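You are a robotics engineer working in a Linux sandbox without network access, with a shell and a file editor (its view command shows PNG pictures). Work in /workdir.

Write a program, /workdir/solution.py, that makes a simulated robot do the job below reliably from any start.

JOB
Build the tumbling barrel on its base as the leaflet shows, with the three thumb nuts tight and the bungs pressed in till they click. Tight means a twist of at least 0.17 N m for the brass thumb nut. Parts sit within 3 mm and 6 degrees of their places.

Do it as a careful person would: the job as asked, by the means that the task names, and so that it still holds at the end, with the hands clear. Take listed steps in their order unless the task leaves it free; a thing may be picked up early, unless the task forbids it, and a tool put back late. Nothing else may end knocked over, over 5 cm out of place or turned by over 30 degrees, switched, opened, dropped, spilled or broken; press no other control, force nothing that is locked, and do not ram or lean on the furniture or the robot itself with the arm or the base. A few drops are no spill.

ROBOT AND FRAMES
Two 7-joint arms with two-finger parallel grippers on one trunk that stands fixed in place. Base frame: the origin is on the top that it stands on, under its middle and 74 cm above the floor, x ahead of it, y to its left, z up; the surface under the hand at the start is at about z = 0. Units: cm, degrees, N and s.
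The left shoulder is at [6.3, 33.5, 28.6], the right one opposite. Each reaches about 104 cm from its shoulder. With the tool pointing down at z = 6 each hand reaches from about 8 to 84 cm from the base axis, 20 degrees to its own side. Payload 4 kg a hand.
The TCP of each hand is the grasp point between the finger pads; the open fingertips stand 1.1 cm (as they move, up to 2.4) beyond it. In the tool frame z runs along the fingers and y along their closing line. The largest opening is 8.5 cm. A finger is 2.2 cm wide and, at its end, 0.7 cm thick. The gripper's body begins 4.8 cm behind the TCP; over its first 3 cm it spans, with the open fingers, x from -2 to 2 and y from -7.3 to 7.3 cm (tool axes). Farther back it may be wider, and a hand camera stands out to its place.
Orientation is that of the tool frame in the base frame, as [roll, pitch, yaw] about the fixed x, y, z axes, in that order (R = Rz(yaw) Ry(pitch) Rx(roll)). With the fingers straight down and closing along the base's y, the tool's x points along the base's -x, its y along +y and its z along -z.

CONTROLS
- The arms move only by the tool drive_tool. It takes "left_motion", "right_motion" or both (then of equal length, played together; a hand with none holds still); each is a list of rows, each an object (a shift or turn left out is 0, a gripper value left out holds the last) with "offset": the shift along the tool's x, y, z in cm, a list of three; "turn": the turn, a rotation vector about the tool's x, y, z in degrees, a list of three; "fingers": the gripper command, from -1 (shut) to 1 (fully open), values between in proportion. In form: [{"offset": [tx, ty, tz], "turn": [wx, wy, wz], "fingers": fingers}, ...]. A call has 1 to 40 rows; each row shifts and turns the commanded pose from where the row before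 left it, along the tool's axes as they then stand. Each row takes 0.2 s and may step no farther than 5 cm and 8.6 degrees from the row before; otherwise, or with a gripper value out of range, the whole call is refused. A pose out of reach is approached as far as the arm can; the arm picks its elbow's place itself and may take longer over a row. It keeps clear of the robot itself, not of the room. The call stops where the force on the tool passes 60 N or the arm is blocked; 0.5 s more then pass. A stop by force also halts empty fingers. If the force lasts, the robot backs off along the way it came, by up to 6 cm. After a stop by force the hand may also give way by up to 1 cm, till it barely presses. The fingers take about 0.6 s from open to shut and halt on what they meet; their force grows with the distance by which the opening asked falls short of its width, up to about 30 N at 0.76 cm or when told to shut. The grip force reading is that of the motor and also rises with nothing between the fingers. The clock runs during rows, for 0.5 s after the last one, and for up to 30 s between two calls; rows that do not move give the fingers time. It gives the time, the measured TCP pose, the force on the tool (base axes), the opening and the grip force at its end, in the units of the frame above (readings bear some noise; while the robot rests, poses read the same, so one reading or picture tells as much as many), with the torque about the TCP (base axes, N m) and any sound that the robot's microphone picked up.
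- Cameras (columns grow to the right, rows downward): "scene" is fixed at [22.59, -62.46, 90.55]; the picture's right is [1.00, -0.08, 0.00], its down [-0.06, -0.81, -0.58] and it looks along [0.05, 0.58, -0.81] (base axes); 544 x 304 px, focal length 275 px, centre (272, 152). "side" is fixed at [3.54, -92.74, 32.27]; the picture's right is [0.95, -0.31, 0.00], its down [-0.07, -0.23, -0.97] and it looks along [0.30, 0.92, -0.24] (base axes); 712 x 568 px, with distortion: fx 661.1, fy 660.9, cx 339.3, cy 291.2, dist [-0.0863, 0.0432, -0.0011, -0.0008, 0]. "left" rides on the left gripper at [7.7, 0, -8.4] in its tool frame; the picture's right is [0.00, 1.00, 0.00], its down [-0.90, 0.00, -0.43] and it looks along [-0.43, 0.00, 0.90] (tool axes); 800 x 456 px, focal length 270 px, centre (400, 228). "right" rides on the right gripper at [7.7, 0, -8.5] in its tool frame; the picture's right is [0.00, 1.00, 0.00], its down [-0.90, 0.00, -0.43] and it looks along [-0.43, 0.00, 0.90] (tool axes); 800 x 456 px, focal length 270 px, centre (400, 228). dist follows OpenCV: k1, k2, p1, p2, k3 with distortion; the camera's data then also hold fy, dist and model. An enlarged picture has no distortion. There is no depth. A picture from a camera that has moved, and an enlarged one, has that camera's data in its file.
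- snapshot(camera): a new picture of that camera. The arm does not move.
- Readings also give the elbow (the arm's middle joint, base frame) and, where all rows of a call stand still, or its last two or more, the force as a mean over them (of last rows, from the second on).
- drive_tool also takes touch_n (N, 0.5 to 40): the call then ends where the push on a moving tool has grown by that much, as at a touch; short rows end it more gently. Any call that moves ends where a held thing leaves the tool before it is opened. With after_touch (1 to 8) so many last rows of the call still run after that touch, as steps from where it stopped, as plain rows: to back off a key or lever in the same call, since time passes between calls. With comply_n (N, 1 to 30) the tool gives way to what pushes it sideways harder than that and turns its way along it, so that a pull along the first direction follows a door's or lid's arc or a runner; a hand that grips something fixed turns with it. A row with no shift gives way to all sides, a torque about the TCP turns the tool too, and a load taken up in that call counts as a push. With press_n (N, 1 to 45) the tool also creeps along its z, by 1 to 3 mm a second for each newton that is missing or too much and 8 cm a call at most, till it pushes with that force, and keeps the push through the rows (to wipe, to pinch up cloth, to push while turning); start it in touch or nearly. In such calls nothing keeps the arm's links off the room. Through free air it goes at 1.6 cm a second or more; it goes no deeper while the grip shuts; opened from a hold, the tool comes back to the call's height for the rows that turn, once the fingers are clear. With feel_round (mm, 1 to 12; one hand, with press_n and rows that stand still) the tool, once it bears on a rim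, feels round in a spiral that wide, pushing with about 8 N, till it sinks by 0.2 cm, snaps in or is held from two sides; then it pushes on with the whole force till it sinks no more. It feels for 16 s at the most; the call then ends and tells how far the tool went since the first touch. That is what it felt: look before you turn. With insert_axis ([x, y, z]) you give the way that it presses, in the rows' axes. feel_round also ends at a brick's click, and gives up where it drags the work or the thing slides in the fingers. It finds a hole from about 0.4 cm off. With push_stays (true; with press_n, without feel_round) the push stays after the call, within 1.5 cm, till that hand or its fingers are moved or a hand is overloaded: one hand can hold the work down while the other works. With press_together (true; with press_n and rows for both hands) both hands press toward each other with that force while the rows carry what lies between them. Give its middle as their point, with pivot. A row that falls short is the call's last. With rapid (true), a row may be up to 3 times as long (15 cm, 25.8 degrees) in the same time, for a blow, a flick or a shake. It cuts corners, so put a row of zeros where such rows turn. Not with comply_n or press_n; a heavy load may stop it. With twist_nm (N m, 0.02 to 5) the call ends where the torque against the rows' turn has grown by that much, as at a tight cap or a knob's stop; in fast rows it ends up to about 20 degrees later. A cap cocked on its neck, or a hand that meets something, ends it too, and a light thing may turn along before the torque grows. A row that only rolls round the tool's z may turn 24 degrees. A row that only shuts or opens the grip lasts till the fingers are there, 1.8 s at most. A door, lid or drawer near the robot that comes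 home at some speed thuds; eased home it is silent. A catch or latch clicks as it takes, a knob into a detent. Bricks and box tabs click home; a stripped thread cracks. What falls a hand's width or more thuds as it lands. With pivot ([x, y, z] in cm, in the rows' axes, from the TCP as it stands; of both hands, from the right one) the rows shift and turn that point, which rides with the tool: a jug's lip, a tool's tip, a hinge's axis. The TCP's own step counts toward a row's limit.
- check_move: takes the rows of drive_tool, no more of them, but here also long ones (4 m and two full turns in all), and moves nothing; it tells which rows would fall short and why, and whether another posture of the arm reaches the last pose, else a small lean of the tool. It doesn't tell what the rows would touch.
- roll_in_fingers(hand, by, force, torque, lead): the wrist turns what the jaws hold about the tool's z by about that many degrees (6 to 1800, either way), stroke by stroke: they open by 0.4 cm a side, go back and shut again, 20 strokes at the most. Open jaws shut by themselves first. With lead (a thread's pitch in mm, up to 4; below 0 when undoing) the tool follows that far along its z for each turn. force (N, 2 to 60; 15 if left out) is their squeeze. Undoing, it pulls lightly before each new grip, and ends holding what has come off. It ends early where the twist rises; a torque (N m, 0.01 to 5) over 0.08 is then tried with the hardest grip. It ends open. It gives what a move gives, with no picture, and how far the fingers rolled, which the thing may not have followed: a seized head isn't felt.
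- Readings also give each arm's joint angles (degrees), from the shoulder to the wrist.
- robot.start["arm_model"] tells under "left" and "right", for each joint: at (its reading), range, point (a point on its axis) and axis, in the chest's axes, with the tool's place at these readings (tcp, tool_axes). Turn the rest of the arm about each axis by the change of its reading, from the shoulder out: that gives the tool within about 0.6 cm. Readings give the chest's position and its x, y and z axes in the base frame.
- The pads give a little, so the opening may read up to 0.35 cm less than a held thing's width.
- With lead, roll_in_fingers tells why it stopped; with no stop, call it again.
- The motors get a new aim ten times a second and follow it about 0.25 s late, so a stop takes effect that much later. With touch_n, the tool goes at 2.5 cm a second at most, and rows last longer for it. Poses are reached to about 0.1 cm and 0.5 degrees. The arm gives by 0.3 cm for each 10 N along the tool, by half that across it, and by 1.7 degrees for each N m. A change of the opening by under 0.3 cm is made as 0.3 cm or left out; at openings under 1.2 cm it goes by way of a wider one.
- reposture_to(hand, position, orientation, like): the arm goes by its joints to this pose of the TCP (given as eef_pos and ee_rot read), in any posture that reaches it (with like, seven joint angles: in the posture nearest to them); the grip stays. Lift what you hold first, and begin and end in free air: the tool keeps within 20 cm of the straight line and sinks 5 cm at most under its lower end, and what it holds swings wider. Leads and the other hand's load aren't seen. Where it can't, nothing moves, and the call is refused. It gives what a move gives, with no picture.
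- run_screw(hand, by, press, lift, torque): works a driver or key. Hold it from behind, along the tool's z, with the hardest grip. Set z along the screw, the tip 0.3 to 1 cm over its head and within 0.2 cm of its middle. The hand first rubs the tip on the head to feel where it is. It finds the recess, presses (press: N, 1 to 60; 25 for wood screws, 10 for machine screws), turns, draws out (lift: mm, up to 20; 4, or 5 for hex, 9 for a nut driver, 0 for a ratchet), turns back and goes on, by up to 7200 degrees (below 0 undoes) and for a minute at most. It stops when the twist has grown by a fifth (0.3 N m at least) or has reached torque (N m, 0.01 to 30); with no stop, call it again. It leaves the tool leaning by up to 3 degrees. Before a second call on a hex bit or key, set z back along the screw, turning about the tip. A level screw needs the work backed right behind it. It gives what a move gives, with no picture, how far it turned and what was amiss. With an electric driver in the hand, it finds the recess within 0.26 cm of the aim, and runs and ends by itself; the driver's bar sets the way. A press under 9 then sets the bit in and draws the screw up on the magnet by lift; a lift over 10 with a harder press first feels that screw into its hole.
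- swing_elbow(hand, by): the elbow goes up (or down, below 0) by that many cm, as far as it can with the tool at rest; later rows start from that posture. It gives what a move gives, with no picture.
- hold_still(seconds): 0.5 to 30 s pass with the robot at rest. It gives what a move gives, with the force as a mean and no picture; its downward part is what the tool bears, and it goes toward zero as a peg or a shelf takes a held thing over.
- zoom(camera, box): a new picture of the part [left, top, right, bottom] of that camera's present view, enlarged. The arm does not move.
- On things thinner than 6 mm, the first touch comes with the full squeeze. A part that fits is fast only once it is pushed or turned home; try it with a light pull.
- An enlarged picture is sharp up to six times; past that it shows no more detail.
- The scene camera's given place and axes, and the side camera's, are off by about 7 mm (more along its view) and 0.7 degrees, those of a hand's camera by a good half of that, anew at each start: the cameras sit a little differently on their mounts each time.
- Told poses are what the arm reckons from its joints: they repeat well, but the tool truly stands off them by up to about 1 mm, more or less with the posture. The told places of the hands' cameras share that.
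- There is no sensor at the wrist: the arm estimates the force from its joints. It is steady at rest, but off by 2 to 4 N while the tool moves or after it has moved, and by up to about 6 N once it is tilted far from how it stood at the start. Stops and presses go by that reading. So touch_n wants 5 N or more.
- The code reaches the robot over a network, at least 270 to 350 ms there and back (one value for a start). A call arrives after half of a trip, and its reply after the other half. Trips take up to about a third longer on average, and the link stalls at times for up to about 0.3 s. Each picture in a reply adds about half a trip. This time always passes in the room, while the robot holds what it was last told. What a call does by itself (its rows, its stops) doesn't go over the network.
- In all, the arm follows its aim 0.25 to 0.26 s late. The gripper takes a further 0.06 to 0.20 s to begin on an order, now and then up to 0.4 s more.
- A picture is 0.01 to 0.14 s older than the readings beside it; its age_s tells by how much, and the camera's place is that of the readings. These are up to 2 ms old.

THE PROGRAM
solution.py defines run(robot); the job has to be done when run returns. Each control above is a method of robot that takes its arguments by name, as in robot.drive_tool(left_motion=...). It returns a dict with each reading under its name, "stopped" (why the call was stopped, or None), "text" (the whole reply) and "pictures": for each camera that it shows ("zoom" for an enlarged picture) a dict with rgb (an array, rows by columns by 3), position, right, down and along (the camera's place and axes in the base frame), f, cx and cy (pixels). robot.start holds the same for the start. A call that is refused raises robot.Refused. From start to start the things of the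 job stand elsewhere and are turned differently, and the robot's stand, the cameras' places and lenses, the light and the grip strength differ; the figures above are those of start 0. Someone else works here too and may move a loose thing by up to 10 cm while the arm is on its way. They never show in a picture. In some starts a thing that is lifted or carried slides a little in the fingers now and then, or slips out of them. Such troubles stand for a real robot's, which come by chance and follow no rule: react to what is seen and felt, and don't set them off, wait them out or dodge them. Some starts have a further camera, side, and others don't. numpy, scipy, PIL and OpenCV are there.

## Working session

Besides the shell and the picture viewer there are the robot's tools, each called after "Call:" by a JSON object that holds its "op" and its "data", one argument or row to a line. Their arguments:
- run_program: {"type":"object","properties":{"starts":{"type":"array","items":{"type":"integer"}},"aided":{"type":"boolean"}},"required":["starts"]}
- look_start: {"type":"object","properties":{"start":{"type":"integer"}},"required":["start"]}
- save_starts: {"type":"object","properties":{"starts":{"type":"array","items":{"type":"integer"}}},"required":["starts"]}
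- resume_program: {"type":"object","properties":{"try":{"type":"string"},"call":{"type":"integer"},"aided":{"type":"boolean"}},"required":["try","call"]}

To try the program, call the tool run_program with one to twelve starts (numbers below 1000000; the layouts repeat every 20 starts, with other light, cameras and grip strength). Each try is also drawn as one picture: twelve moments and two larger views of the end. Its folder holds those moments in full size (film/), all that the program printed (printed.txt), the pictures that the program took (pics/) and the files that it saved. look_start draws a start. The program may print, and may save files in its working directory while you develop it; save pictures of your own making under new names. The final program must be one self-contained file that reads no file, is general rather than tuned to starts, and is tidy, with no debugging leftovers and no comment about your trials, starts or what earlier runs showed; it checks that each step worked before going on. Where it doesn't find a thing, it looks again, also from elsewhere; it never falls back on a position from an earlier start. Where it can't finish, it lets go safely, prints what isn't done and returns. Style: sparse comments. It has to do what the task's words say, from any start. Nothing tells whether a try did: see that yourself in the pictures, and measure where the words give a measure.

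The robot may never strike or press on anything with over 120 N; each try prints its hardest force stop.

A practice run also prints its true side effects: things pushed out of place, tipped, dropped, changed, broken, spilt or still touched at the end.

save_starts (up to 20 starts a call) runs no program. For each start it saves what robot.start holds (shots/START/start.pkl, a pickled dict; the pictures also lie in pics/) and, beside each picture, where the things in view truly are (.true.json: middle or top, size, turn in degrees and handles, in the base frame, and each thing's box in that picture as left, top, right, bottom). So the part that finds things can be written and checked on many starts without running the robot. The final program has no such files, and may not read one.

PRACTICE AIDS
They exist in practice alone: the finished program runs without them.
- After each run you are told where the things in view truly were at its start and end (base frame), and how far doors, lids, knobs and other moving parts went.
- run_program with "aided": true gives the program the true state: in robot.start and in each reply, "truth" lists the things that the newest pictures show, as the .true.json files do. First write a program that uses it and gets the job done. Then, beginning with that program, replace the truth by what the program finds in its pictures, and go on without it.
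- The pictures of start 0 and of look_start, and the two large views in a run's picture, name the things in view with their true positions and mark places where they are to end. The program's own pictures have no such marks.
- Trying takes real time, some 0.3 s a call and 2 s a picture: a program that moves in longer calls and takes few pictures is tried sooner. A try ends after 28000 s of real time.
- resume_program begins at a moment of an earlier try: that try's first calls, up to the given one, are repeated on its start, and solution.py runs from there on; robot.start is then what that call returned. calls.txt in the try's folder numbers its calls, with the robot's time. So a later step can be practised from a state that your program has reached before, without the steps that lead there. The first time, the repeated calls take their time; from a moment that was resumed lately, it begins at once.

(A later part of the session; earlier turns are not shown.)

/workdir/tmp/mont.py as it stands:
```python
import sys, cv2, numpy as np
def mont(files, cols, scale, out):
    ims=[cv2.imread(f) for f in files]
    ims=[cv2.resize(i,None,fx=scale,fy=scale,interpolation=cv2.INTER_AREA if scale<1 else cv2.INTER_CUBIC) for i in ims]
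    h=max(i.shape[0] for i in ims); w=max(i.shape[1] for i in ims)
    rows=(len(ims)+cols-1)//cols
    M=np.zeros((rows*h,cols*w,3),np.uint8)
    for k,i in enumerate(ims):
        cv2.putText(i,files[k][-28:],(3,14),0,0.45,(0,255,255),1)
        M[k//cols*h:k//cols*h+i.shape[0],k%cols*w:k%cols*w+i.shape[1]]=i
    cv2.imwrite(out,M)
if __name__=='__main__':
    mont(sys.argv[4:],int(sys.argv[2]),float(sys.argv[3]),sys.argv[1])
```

Call:
{"op": "resume_program", "data": {
  "try": "runs/008_start14",
  "call": 280
}}

```text
start 14: the program ran to its end; ended at 518 s after 24 calls; force stops 0; side effects: barrel plate is still touched; picture: runs/009_start14/film.png
truly, at the start (base frame, cm): wooden stave middle [26.5, -2.0, 5.6], turned -90.0 degrees; wooden stave middle [30.5, -2.0, 5.6], turned -90.0 degrees; wooden stave middle [34.5, -2.0, 5.6], turned -90.0 degrees; wooden stave middle [38.5, -2.0, 5.6], turned -90.0 degrees; wooden stave middle [42.5, -2.0, 5.6], turned -90.0 degrees; wooden stave middle [46.5, -2.0, 5.6], turned -90.0 degrees; blue vane middle [26.5, 7.5, 5.5], turned -90.0 degrees; blue vane middle [31.0, 7.5, 5.5], turned -90.0 degrees; blue vane middle [35.5, 7.5, 5.5], turned -90.0 degrees; six-sided axle middle [44.0, 7.5, 7.6], turned -90.0 degrees; spacer tube middle [29.5, 14.4, 5.6], turned -90.0 degrees; spacer tube middle [36.5, 14.4, 5.6], turned -90.0 degrees; spacer tube middle [43.5, 14.4, 5.6], turned -90.0 degrees; green end plate middle [23.9, -49.6, 1.9], turned 12.0 degrees; brass thumb nut middle [57.4, -49.0, 0.8], turned -104.0 degrees; orange bung middle [22.4, -21.7, 1.2], turned -71.0 degrees
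truly, at the end (base frame, cm): wooden stave middle [39.4, -24.8, 5.8], turned -150.0 degrees; wooden stave middle [33.7, -24.9, 5.8], turned 150.0 degrees; wooden stave middle [30.9, -20.1, 5.8], turned 90.0 degrees; wooden stave middle [33.7, -15.1, 5.8], turned 30.0 degrees; wooden stave middle [39.4, -15.2, 5.8], turned -30.0 degrees; wooden stave middle [42.1, -20.0, 5.8], turned -90.0 degrees; blue vane middle [36.5, -23.2, 5.7], turned 90.0 degrees; blue vane middle [33.7, -18.4, 5.7], turned -30.0 degrees; blue vane middle [39.3, -18.4, 5.7], turned -150.0 degrees; six-sided axle middle [36.5, -20.0, 7.8], turned -120.0 degrees; spacer tube middle [43.8, -24.3, 5.8], turned 150.0 degrees; spacer tube middle [29.2, -24.2, 5.8], turned -167.0 degrees; spacer tube middle [36.5, -11.5, 5.8], turned -90.0 degrees; green end plate middle [42.0, -50.1, 38.9], turned 13.0 degrees; brass thumb nut middle [57.4, -49.0, 0.8], turned -104.0 degrees; orange bung middle [22.4, -21.7, 1.2], turned -71.0 degrees
dict_keys(['stopped', 'text', 'clock', 'left_eef_pos', 'left_ee_rot', 'left_ft_force', 'left_torque', 'left_opening', 'left_grip_force', 'left_joint angles', 'left_elbow', 'right_eef_pos', 'right_ee_rot', 'right_ft_force', 'right_torque', 'right_opening', 'right_grip_force', 'right_joint angles', 'right_elbow', "right joints allow a turn about the tool's z of", 'chest position', 'chest axes', 'pictures', 'arm_model'])
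 485.4 r carry[ 23.9 -49.6  22. ] [ 23.93 -49.66  22.13] [179.7   0.   90. ] F [ 1.1  1.  -1.4] T [-0.15, 0.2, -0.25] op 1.94 0.2 q [-26  -3  17 127   1  56 132]  
 488.4 r carry[ 23.9 -49.6  20. ] [ 23.89 -49.58  19.96] [179.9   0.4  29.9] F [-0.6  1.   1.3] T [-0.32, -0.05, 0.21] op 1.94 0.0 q [-27  -1  16 130   1  51  72]  
 491.5 r carry[ 23.9 -49.6  20. ] [ 23.87 -49.63  19.94] [-179.8    0.1  -39.8] F [-0.3  0.5  0.9] T [-0.23, -0.04, 0.01] op 1.94 0.0 q [-28   0  16 129   0  51   4]  
 494.7 r carry[ 23.9 -49.6  20. ] [ 23.85 -49.57  20.01] [-179.9   -0.2 -110.1] F [-0.5  0.3  0.5] T [-0.21, 0.15, -0.07] op 1.94 0.0 q [-28  -1  15 130   0  51 -67]  
 497.8 r carry[ 23.9 -49.6  12. ] [ 23.84 -49.59  11.99] [-179.8    0.2  -47.8] F [0.9 1.  1.5] T [-0.13, 0.24, 0.07] op 1.94 0.0 q [-34  11  10 138  -4  31   1]  
 500.9 r go[ 23.9 -49.6   4. ] [ 23.93 -49.62   4.05] [179.7   0.1 -48.4] F [-1.1  0.7  2. ] T [-0.25, 0.08, -0.04] op 5.0 0.1 q [-39  27   5 143 -11  10   6]  
 502.4 r grip 0.0 [ 23.94 -49.61   4.07] [179.7   0.1 -48.3] F [-0.9 -0.1  1.3] T [-0.16, 0.04, -0.11] op 3.38 35.7 q [-39  27   5 143 -11  10   6]  
 505.5 r go[ 23.9 -49.6  20. ] [ 23.79 -49.6   20.  ] [-180.    -0.2  -47.8] F [ 1.8 -0.9 -1.9] T [0.01, 0.34, -0.01] op 3.38 35.7 q [-30  -1  13 130   0  51  -5]  
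 508.5 r carry[ 42. -50.  41.] [ 42.03 -50.06  40.99] [-179.7   -0.1  -47.9] F [-1.4  0.1 -2.6] T [-0.22, -0.16, -0.1] op 3.38 35.7 q [-20  11   7  75  -2  94 -21]  
 513.0 l jump[  42.   26.    0.   81.  -17.   60. -125.] [ 42.   -10.01  27.96] [179.7  20.   90.1] F [-0.8  0.  -0.1] T [0.02, -0.04, -0.05] op 8.53 0.0 q [  42   26    0   82  -17   60 -125]  
 515.6 l go[ 42. -27.  24.] [ 41.93 -26.95  24.08] [-179.2   69.7   90.6] F [ 0.5 -1.2  1. ] T [0.17, 0.22, -0.09] op 8.53 0.0 q [  3  71 -76  99 -53  -7 -57]
```

```bash
cd /workdir; d=$(ls -d runs/* | tail -1); echo $d; head -1 $d/printed.txt; python3 tmp/mont.py tmp/m1.png 3 0.8 $d/pics/*zoom.png
```

```text
runs/009_start14
dict_keys(['stopped', 'text', 'clock', 'left_eef_pos', 'left_ee_rot', 'left_ft_force', 'left_torque', 'left_opening', 'left_grip_force', 'left_joint angles', 'left_elbow', 'right_eef_pos', 'right_ee_rot', 'right_ft_force', 'right_torque', 'right_opening', 'right_grip_force', 'right_joint angles', 'right_elbow', "right joints allow a turn about the tool's z of", 'chest position', 'chest axes', 'pictures', 'arm_model'])
```

View /workdir/tmp/m1.png

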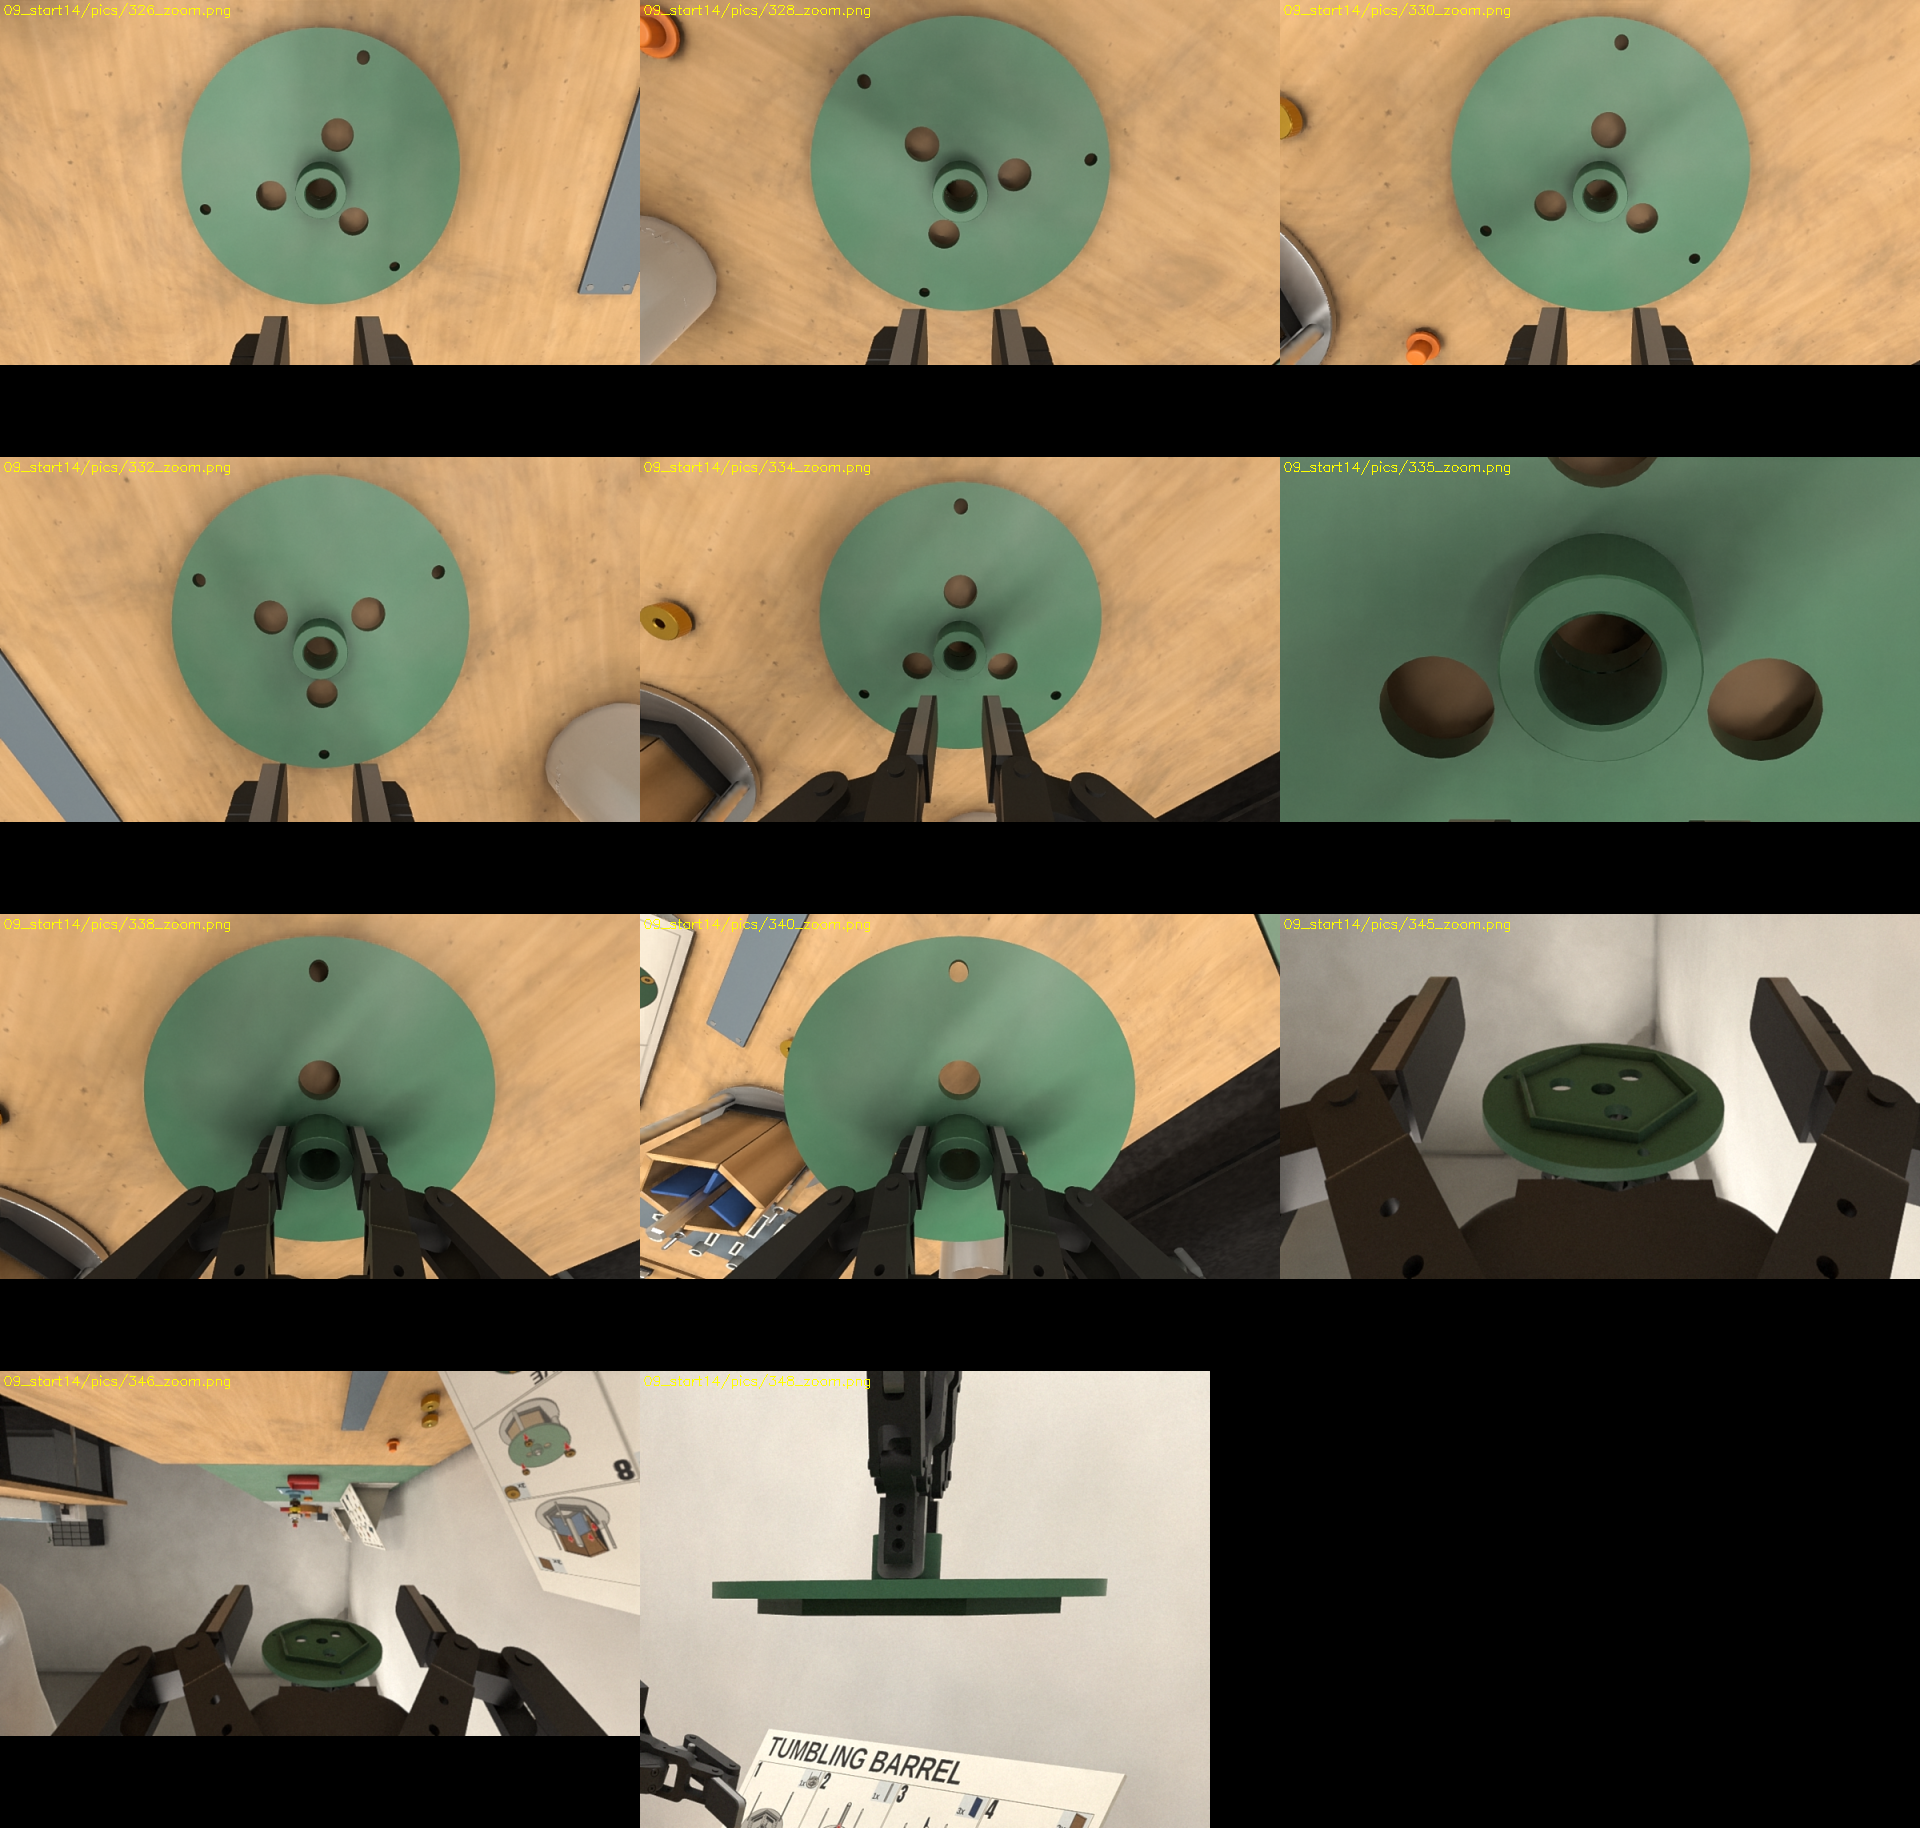

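```bash
cd /workdir && ls && ls dev runs tmp | head -100 && cat dev/core0.py
```

```text
dev
pics
runs
shots
solution.py
start0
tmp
dev:
cal1.py
core0.py
e1.py
e2.py
e3.py
e4.py
e5.py
e6.py
geo1.py
geo2.py
geo3.py
geo4.py
k1.py
lib0.py
model14.py
util.py

runs:
002_start0
003_start0
004_start0
005_start14
006_start0
007_start0
008_start14
009_start14

tmp:
dl0.npy
l.png
m1.png
m2.png
m3.png
mont.py
o.png
o2.png
off0.npy
rod210.png
rod330.png
rod90.png
import numpy as np, cv2, time, pickle
from scipy.spatial.transform import Rotation as Rot
np.set_printoptions(suppress=True,precision=2,linewidth=160)
UP=np.array([0,0,1.])
def rz(a):
    c,s=np.cos(np.radians(a)),np.sin(np.radians(a)); return np.array([[c,-s,0],[s,c,0],[0,0,1.]])
def ry(a):
    c,s=np.cos(np.radians(a)),np.sin(np.radians(a)); return np.array([[c,0,s],[0,1.,0],[-s,0,c]])
def down(yaw,pitch=0):
    return rz(yaw)@np.diag([1.,-1,-1])@ry(pitch)
def wrap(a): return (a+180)%360-180
def unit(a): return np.array([np.cos(np.radians(a)),np.sin(np.radians(a)),0])
def heading(v): return np.degrees(np.arctan2(v[1],v[0]))

class Kin:
    def __init__(s,m,chest):
        T=np.eye(4); ax=[];pt=[]
        for a,p,q0 in zip(m['axis'],m['point'],m['at']):
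            a=np.array(a)/np.linalg.norm(a); p=np.array(p)
            ax.append(T[:3,:3]@a); pt.append(T[:3,:3]@p+T[:3,3]+chest)
            A=np.eye(4); A[:3,:3]=Rot.from_rotvec(-np.radians(q0)*a).as_matrix(); A[:3,3]=p-A[:3,:3]@p; T=T@A
        s.sign=np.sign([a[2 if i%2==0 else 1] for i,a in enumerate(ax)])
        s.R0=np.round(T[:3,:3]@np.array(m['tool_axes']).T)
        tcp=T[:3,:3]@m['tcp']+T[:3,3]+chest
        s.S=np.array([pt[0][0],pt[0][1],pt[1][2]])
        s.L=(pt[3][2]-pt[1][2],pt[5][2]-pt[3][2],tcp[2]-pt[5][2])
        s.range=np.array(m['range'])
    def ik(s,p,R,swivel=0):
        a,b,c=s.L; w=p-c*R[:,2]-s.S; d=np.linalg.norm(w)
        k=(d*d-a*a-b*b)/(2*a*b)
        if abs(k)>=1: return None
        u=w/d; n=UP-u*u[2]; n/=np.linalg.norm(n)
        n=n*np.cos(np.radians(swivel))+np.cross(u,n)*np.sin(np.radians(swivel))
        t=(d*d+a*a-b*b)/(2*d); e=u*t+n*np.sqrt(a*a-t*t)
        az=heading(w); q1=heading(e); q2=np.degrees(np.arccos(e[2]/a))
        if abs(wrap(q1-az))>90: q1,q2=wrap(q1+180),-q2
        A=rz(q1)@ry(q2); q3=heading(A.T@(w-e)); q4=np.degrees(np.arccos(k))
        M=(A@rz(q3)@ry(q4)).T@R@s.R0.T
        q5=heading(M[:,2]); q6=np.degrees(np.arccos(np.clip(M[2,2],-1,1)))
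        if abs(q5)>90: q5,q6=wrap(q5+180),-q6
        q7=heading(((rz(q5)@ry(q6)).T@M)[:,0])
        return np.array([q1,q2,q3,q4,q5,q6,q7])*s.sign

class Arm:
    def __init__(s,robot,name):
        s.r=robot; s.n=name; s.kin=Kin(robot.start['arm_model'][name],np.array(robot.start['chest position'])); s.take(robot.start)
    def take(s,r,tag=''):
        s.last=r
        if s.n+'_eef_pos' in r:
            s.p=np.array(r[s.n+'_eef_pos'],float); s.R=Rot.from_euler('xyz',r[s.n+'_ee_rot'],degrees=True).as_matrix()
            s.q=np.array(r[s.n+'_joint angles']); s.F=np.array(r[s.n+'_ft_force']); s.open=r[s.n+'_opening']
        if tag:
            extra=[l for l in r['text'].split('\n') if not l.startswith(('left_','right_','chest','clock','left joints','right joints'))]
            print('%6.1f'%r['clock'],s.n[0],tag,s.p,np.array(r[s.n+'_ee_rot']),'F',s.F,'T',r[s.n+'_torque'],'op',s.open,r[s.n+'_grip_force'],'q',np.round(s.q).astype(int),r['stopped'] or '',extra or '')
        return r
    def rows(s,way,step=4.5,turn=8.0):
        p0,R0=s.p,s.R; out=[]
        for p,R in way:
            rv=Rot.from_matrix(R0.T@R).as_rotvec()
            n=int(max(1,np.ceil(np.linalg.norm(p-p0)/step),np.ceil(np.degrees(np.linalg.norm(rv))/turn)))
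            Rc=R0
            for i in range(n):
                out.append({'offset':[float(v) for v in Rc.T@(p-p0)/n],'turn':[float(v) for v in np.degrees(rv)/n]})
                Rc=Rc@Rot.from_rotvec(rv/n).as_matrix()
            p0,R0=p,R
        return out
    def drive(s,rows,tag='drive',**kw):
        return s.take(s.r.drive_tool(**{s.n+'_motion':rows},**kw),tag)
    def go(s,p,R=None,step=4.5,opening=None,wait=0,tag='go',**kw):
        R=s.R if R is None else R; p=np.array(p,float)
        rows=s.rows([(p,R)],step)+[{}]*wait
        if opening is not None: rows[0]['fingers']=opening/4.26-1
        return s.drive(rows,tag+str(p),**kw)
    def q7(s,p,R): return s.kin.ik(p,R)[6]
    def carry(s,p,R,opening=None):
        p=np.array(p,float); S=s.kin.S
        a0,a1=heading(s.p-S),heading(p-S); r0,r1=np.hypot(*(s.p-S)[:2]),np.hypot(*(p-S)[:2])
        y0,y1=heading(s.R[:,0]),heading(R[:,0])
        e0=wrap(y0-a0); 
        cur=s.q[6]*s.kin.sign[6]*-1
        e0=cur+wrap(e0-cur); e1=wrap(y1-a1)
        way=[];n=int(max(1,np.ceil(abs(e1+a1-e0-a0)/8),np.ceil(np.linalg.norm(p-s.p)/4)))
        M0=rz(-y0)@s.R; rv=Rot.from_matrix(M0.T@rz(-y1)@R).as_rotvec()
        for t in np.arange(1,n+1)/n:
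            a=a0+(a1-a0)*t; P=S+unit(a)*(r0+(r1-r0)*t); P[2]=s.p[2]+(p[2]-s.p[2])*t
            way.append((P,rz(a+e0+(e1-e0)*t)@M0@Rot.from_rotvec(rv*t).as_matrix()))
        rows=s.rows(way,4.9,8.5)
        if opening is not None: rows[0]['fingers']=opening/4.26-1
        for i in range(0,len(rows),40): s.drive(rows[i:i+40],'carry'+str(p))
    def jump(s,p,R,swivel=0):
        p=np.array(p,float); q=s.kin.ik(p,R,swivel)
        return s.take(s.r.reposture_to(hand=s.n,position=[float(v) for v in p],orientation=[float(v) for v in Rot.from_matrix(R).as_euler('xyz',degrees=True)],like=[float(v) for v in q]),'jump'+str(np.round(q)))
    def grip(s,opening):
        return s.drive([{'fingers':max(-1,min(1,opening/4.26-1))}],'grip %.1f'%opening)
    def zoom(s,cx,cy,k):
        w,hh=400/k,228/k
        cx=min(max(cx,w),800-w); cy=min(max(cy,hh),456-hh)
        return s.r.zoom(camera=s.n,box=[cx-w,cy-hh,cx+w,cy+hh])['pictures']['zoom']
    def zoom_at(s,P,k):
        c=s.p+s.R@np.array([7.7,0,-8.45]); A=np.array([[0,1,0],[-.902,0,-.431],[-.431,0,.902]])
        q=A@s.R.T@(np.array(P)-c)
        return s.zoom(400+270.5*q[0]/q[2],228+270.5*q[1]/q[2],k)
```

```bash
cd /workdir && cat dev/e5.py && echo ------- && cat dev/e6.py && echo ------- && cat dev/util.py && echo ------ && cat dev/geo3.py
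```

```text
def fine(a,p,R):
    for i in range(3):
        e=np.linalg.norm(a.p-p); r=np.degrees(Rot.from_matrix(a.R.T@R).magnitude())
        if e<0.06 and r<0.3: break
        a.go(p,R,tag='fine')
def best_yaw(a,P,Q,yaw,turn,period=180):
    return min((yaw+k*period for k in range(360//period)),key=lambda y:max(abs(a.q7(P,down(y))),abs(a.q7(Q,down(y+turn)))))
def transfer(a,name,src,dst,yaw,turn,top,over,wide,thick,mouth,out=0):
    P=src+[0,0,top+2.43-over]; Q=dst+[0,0,top+0.2+2.43-over]
    R0,R1=down(yaw),down(yaw+turn)
    print('---',name,yaw,turn)
    a.carry(P*[1,1,0]+[0,0,20],R0,opening=wide)
    a.zoom_at(src+[0,0,top],3)
    a.go(P+[0,0,3],R0); fine(a,P+[0,0,3],R0)
    a.go(P,R0,step=1.5)
    a.grip(0)
    a.go(P+[0,0,3],R0,step=1)
    high=P[2]-0.6+16
    a.go(P*[1,1,0]+[0,0,high],R0)
    a.carry(Q*[1,1,0]+[0,0,high],R1)
    pre=Q+[0,0,mouth-0.8+0.4]
    a.go(Q*[1,1,0]+[0,0,max(pre[2],Q[2]+10.5)]+out,R1); fine(a,Q*[1,1,0]+[0,0,max(pre[2],Q[2]+10.5)]+out,R1)
    a.zoom(400,250,2.2)
    if mouth<5:
        a.go(pre+out,R1,step=.5,touch_n=8)
        a.go(pre,R1); fine(a,pre,R1)
        a.zoom(400,250,2.2)
    a.go(Q-[0,0,.15],R1,step=.2 if mouth<5 else .4,touch_n=10)
    print('short by',a.p[2]-Q[2])
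    a.grip(thick+.6)
    a.go(a.p*[1,1,0]+[0,0,20],R1,step=2)
def run(robot):
    L,R=Arm(robot,'left'),Arm(robot,'right')
    L.jump(L.kin.S+unit(50)*32+[0,0,6],down(50+90))
    B=np.array([36.5,-20,0]); Z=np.array([0,0,12])
    R.jump(B+[0,10,26],down(90))
    src=B+[7.5,27.5,0]
    transfer(R,'axle',src,B,90,-30,14.6,3,3.2,1.6,2.2)
    for x,an in zip((-1,-5.5,-10),(30,150,270)):
        src=B+[x,27.5,0]; dst=B+unit(an)*3.16
        y=best_yaw(R,src+Z,dst+Z,90,an+180-90,360) 
        transfer(R,'vane',src,dst,90,wrap(an-90) if an!=270 else 180,10.4,2.2,2.2,.5,2.2)
    for x,an in zip((10,6,2,-2,-6,-10),range(0,360,60)):
        src=B+[x,18,0]; dst=B+unit(an)*5.6
        y=best_yaw(R,src+Z,dst+Z,90,an)
        transfer(R,'stave',src,dst,y,an,10.6,1.5,2.2,.8,2.2,out=unit(an)*.3)
    for x,an in zip((7,0,-7),(90,210,330)):
        src=B+[x,34.4,0]; dst=B+unit(an)*8.5
        y=min((an,an+180),key=lambda y:abs(R.q7(dst+Z,down(y))))
        transfer(R,'tube',src,dst,90,y-90,10.6,2.5,3,1.4,12.5)
    R.carry(B+[5,0,22],down(150)); R.zoom_at(B+[0,0,10],1.5)
-------
def fixzoom(robot,name,P,half):
    c=robot.snapshot(camera=name)['pictures'][name]; q=np.array([c['right'],c['down'],c['along']])@(np.array(P)-c['position'])
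    u,v=c['cx']+c['f']*q[0]/q[2],c['cy']+c['f']*q[1]/q[2]; h=c['f']*half/q[2]; H,W=c['rgb'].shape[:2]
    return robot.zoom(camera=name,box=[max(0,u-h*1.25),max(0,v-h),min(W,u+h*1.25),min(H,v+h)])['pictures']['zoom']
def run(robot):
    print(robot.start.keys())
    robot.start.update(robot.hold_still(seconds=.5))
    if 'arm_model' not in robot.start: robot.start['arm_model']=MODEL
    L,R=Arm(robot,'left'),Arm(robot,'right')
    B=np.array([36.5,-20,0]); P=np.array([23.9,-49.6,0])
    for yaw,off,z in ((90,[0,0,0],22),(30,[0,0,0],20),(-40,[0,0,0],20),(-110,[0,0,0],20),(-48,[0,0,0],12)):
        R.carry(P+off+[0,0,z],down(yaw)); R.zoom_at(P+[0,0,1.4],1.9 if z>15 else 1.3)
    R.zoom_at(P+[0,0,3],5)
    R.go(P+[0,0,4.0],down(-48),opening=5,step=1.5)
    R.grip(0); R.zoom(400,228,1.0)
    R.go(P+[0,0,20],down(-48),step=2); R.zoom(400,228,1.0)
    Q=np.array([42,-50,41.])
    R.carry(Q,down(-48))
    L.jump([42,-10,28],down(90,-20))
    L.go([42,-27,24],down(90,-70))
    L.zoom_at(Q-[0,0,3],2)
    L.zoom(400,228,1)
    fixzoom(robot,'side',Q-[0,0,3],11)
-------
import numpy as np, cv2, json, glob, pickle
from scipy.spatial.transform import Rotation as Rot
def load(f):
    d=json.load(open(f[:-4]+'.json'))
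    d={k:(np.array(v) if isinstance(v,list) else v) for k,v in d.items()}
    d['rgb']=cv2.imread(f)[:,:,::-1].copy()
    return d
def cam(p,dl=np.zeros(6)):
    R=np.array([p['right'],p['down'],p['along']]).T
    u,_,vt=np.linalg.svd(R); R=u@vt
    return p['position']+R@dl[:3], R@Rot.from_rotvec(dl[3:]).as_matrix()
def proj(p,X,dl=np.zeros(6)):
    c,R=cam(p,dl); q=(np.asarray(X)-c)@R
    return np.stack([p['cx']+p['f']*q[...,0]/q[...,2],p['cy']+p['f']*q[...,1]/q[...,2]],-1)-0.5
def ray(p,uv,dl=np.zeros(6)):
    c,R=cam(p,dl); uv=np.asarray(uv,float)+0.5
    d=np.stack([(uv[...,0]-p['cx'])/p['f'],(uv[...,1]-p['cy'])/p['f'],np.ones(uv.shape[:-1])],-1)@R.T
    return c,d
def onplane(p,uv,z,dl=np.zeros(6)):
    c,d=ray(p,uv,dl); return c+d*((z-c[2])/d[...,2])[...,None]
def ortho(p,z,x0,x1,y0,y1,res,dl=np.zeros(6)):
    xs=np.arange(x0,x1,res); ys=np.arange(y0,y1,res)
    X=np.stack(list(np.meshgrid(xs,ys,indexing='ij'))+[np.full((len(xs),len(ys)),z)],-1)
    uv=proj(p,X,dl).astype(np.float32)
    return cv2.remap(p['rgb'],uv[...,0],uv[...,1],cv2.INTER_CUBIC)
------
import sys; sys.path.insert(0,'dev')
from util import *
from scipy.ndimage import map_coordinates, gaussian_filter1d
from scipy.optimize import least_squares
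np.set_printoptions(suppress=True,precision=3,linewidth=160)
dl=np.load('tmp/dl0.npy')[:6]
fs=sorted(glob.glob('runs/004_start0/pics/*zoom.png'))[3:16]+['runs/003_start0/pics/%03d_zoom.png'%i for i in (2,9,12,16)]
P=[load(f) for f in fs]
G=[cv2.cvtColor(p['rgb'],cv2.COLOR_RGB2GRAY).astype(np.float32) for p in P]
names='floor top in0 in1 out0 out1 slot wall sock sockout cham chamz disc'.split()
g0=np.array([.8,2.2,4.77,5.15,6.05,6.55,.3,.6,.85,1.2,.15,.2,9.7])
def U(a): return np.array([np.cos(np.radians(a)),np.sin(np.radians(a)),0])
def edges(g,c):
    d=dict(zip(names,g)); X=[];N=[];K=[]
    def face(mid,n,t,offs,cham,k):
        for o in offs:
            m=mid+t*o
            prof=[(0,d['floor']),(0,d['top']-d['chamz']*cham),(-d['cham']*cham,d['top'])]
            s=(m-c)@n/(c[2]-1.5)
            b=max(prof,key=lambda v:v[0]+v[1]*s)
            if abs(s)<(.33 if k not in(4,) else .2) or k in (0,3):
                X.append(m+n*b[0]+[0,0,b[1]]);N.append(n);K.append(k)
            else: X.append(m);N.append(n);K.append(-1)
    for a in range(0,360,60):
        n,t=U(a),U(a+90)
        face(n*d['in0'],-n,t,np.linspace(-1.5,1.5,7),0,0)
        face(n*d['in1'],n,t,np.linspace(-2,2,7),1,1)
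        face(n*d['out0'],-n,t,np.linspace(-2,2,7),1,2)
        face(n*d['out1'],n,t,np.linspace(-3,3,7),0,3)
    for a in (30,150,270):
        n,t=U(a),U(a+90)
        for s in (1,-1):
            face(t*s*d['slot'],-t*s,n,np.linspace(2,4.2,4),1,4)
            face(t*s*d['wall'],t*s,n,np.linspace(2,4,4),0,5)
    for a in range(30,390,60):
        n,t=U(a),U(a+90)
        face(n*d['sock'],-n,t,[0],1,6)
        if a%120==90: face(n*d['sockout'],n,t,[0],0,7)
    return np.array(X),np.array(N),np.array(K)
off=np.zeros((len(P),4)); g=g0.copy(); C=np.array([31.5,0.03,0])
def place(X,o): return X@Rot.from_rotvec([0,0,o[3]]).as_matrix().T+C+[o[0],o[1],o[2]]
for it,w in enumerate((5,4,3,3,3)):
    obs=[]
    for p,im,o in zip(P,G,off):
        c=cam(p,dl)[0]-C; X,N,K=edges(g,c); uv=proj(p,place(X,o),dl)
        T=np.cross(N,[0,0,1]); tv=proj(p,place(X+T*.1,o),dl)-uv; tv/=np.linalg.norm(tv,axis=1)[:,None]
        nv=tv[:,::-1]*[1,-1]; nv*=np.sign(np.sum(nv*(proj(p,place(X+N*.1,o),dl)-uv),1))[:,None]
        s=np.arange(-w-2,w+2.01,.25)
        Q=uv[:,None,None]+nv[:,None,None]*s[None,:,None,None]+tv[:,None,None]*np.arange(-2,3)[None,None,:,None]
        v=map_coordinates(im,[Q[...,1],Q[...,0]],order=1,cval=np.nan).mean(2)
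        d=gaussian_filter1d(v,2,order=1,axis=1)[:,8:-8]; ok=np.isfinite(d).all(1)&(K>=0); d=np.nan_to_num(d)
        i=np.clip(d.argmax(1),1,d.shape[1]-2); r=np.arange(len(d)); a,b,cc=d[r,i-1],d[r,i],d[r,i+1]
        ok&=(b>4)&(b>=a)&(b>=cc)
        t=s[8:-8][i]+.25*.5*(a-cc)/np.minimum(a-2*b+cc,-1e-6)
        obs.append((c,ok,uv+nv*t[:,None],nv))
    def one(g,o,p,ob):
        c,ok,q,nv=ob; X,_,_=edges(g[:-1].tolist()+[9.7],c)
        return np.sum((proj(p,place(X[ok],o),dl)-q[ok])*nv[ok],1)+g[-1]
    def res(x):
        return np.concatenate([one(x[:13],o,p,ob) for o,p,ob in zip(x[13:].reshape(-1,4),P,obs)]+[(x[13:].reshape(-1,4)/[.05,.05,.03,.001]).ravel()*.3,(x[:12]-g0[:12])*.5])
    if it==0: g[-1]=0
    import scipy.sparse as sp
    n=[ob[1].sum() for ob in obs]; Sp=sp.lil_matrix((sum(n)+off.size+12,13+off.size)); Sp[:,:13]=1; k=0
    for i,m in enumerate(n): Sp[k:k+m,13+4*i:17+4*i]=1; k+=m
    for i in range(off.size): Sp[k+i,13+i]=1
    r=least_squares(res,np.r_[g,off.ravel()],loss='soft_l1',f_scale=.3,jac_sparsity=Sp,max_nfev=12,x_scale='jac')
    g=r.x[:13]; off=r.x[13:].reshape(-1,4)
    print(dict(zip(names,np.round(g,3).tolist())),np.median(abs(r.fun)),sum(n))
print(off)
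np.save('tmp/off0.npy',off)
# rod tops: brightest agreement over height
for a in (90,210,330):
    best=[]
    for z in np.arange(12,14.5,.1):
        O=[]
        for p,o in zip(P,off):
            c=C+U(a)*8.4+[o[0],o[1],0]
            im=cv2.cvtColor(ortho(p,z,c[0]-.8,c[0]+.79,c[1]-.8,c[1]+.79,.02,dl),cv2.COLOR_RGB2GRAY).astype(np.float32)
            if im.min()>0: O.append(im)
        m=np.mean(O,0); best.append((np.mean(cv2.Sobel(m,-1,1,0)**2+cv2.Sobel(m,-1,0,1)**2),z,m))
    e,z,m=max(best,key=lambda v:v[0]); print(a,z)
    cv2.imwrite('tmp/rod%d.png'%a,cv2.resize(m,None,fx=5,fy=5))
```

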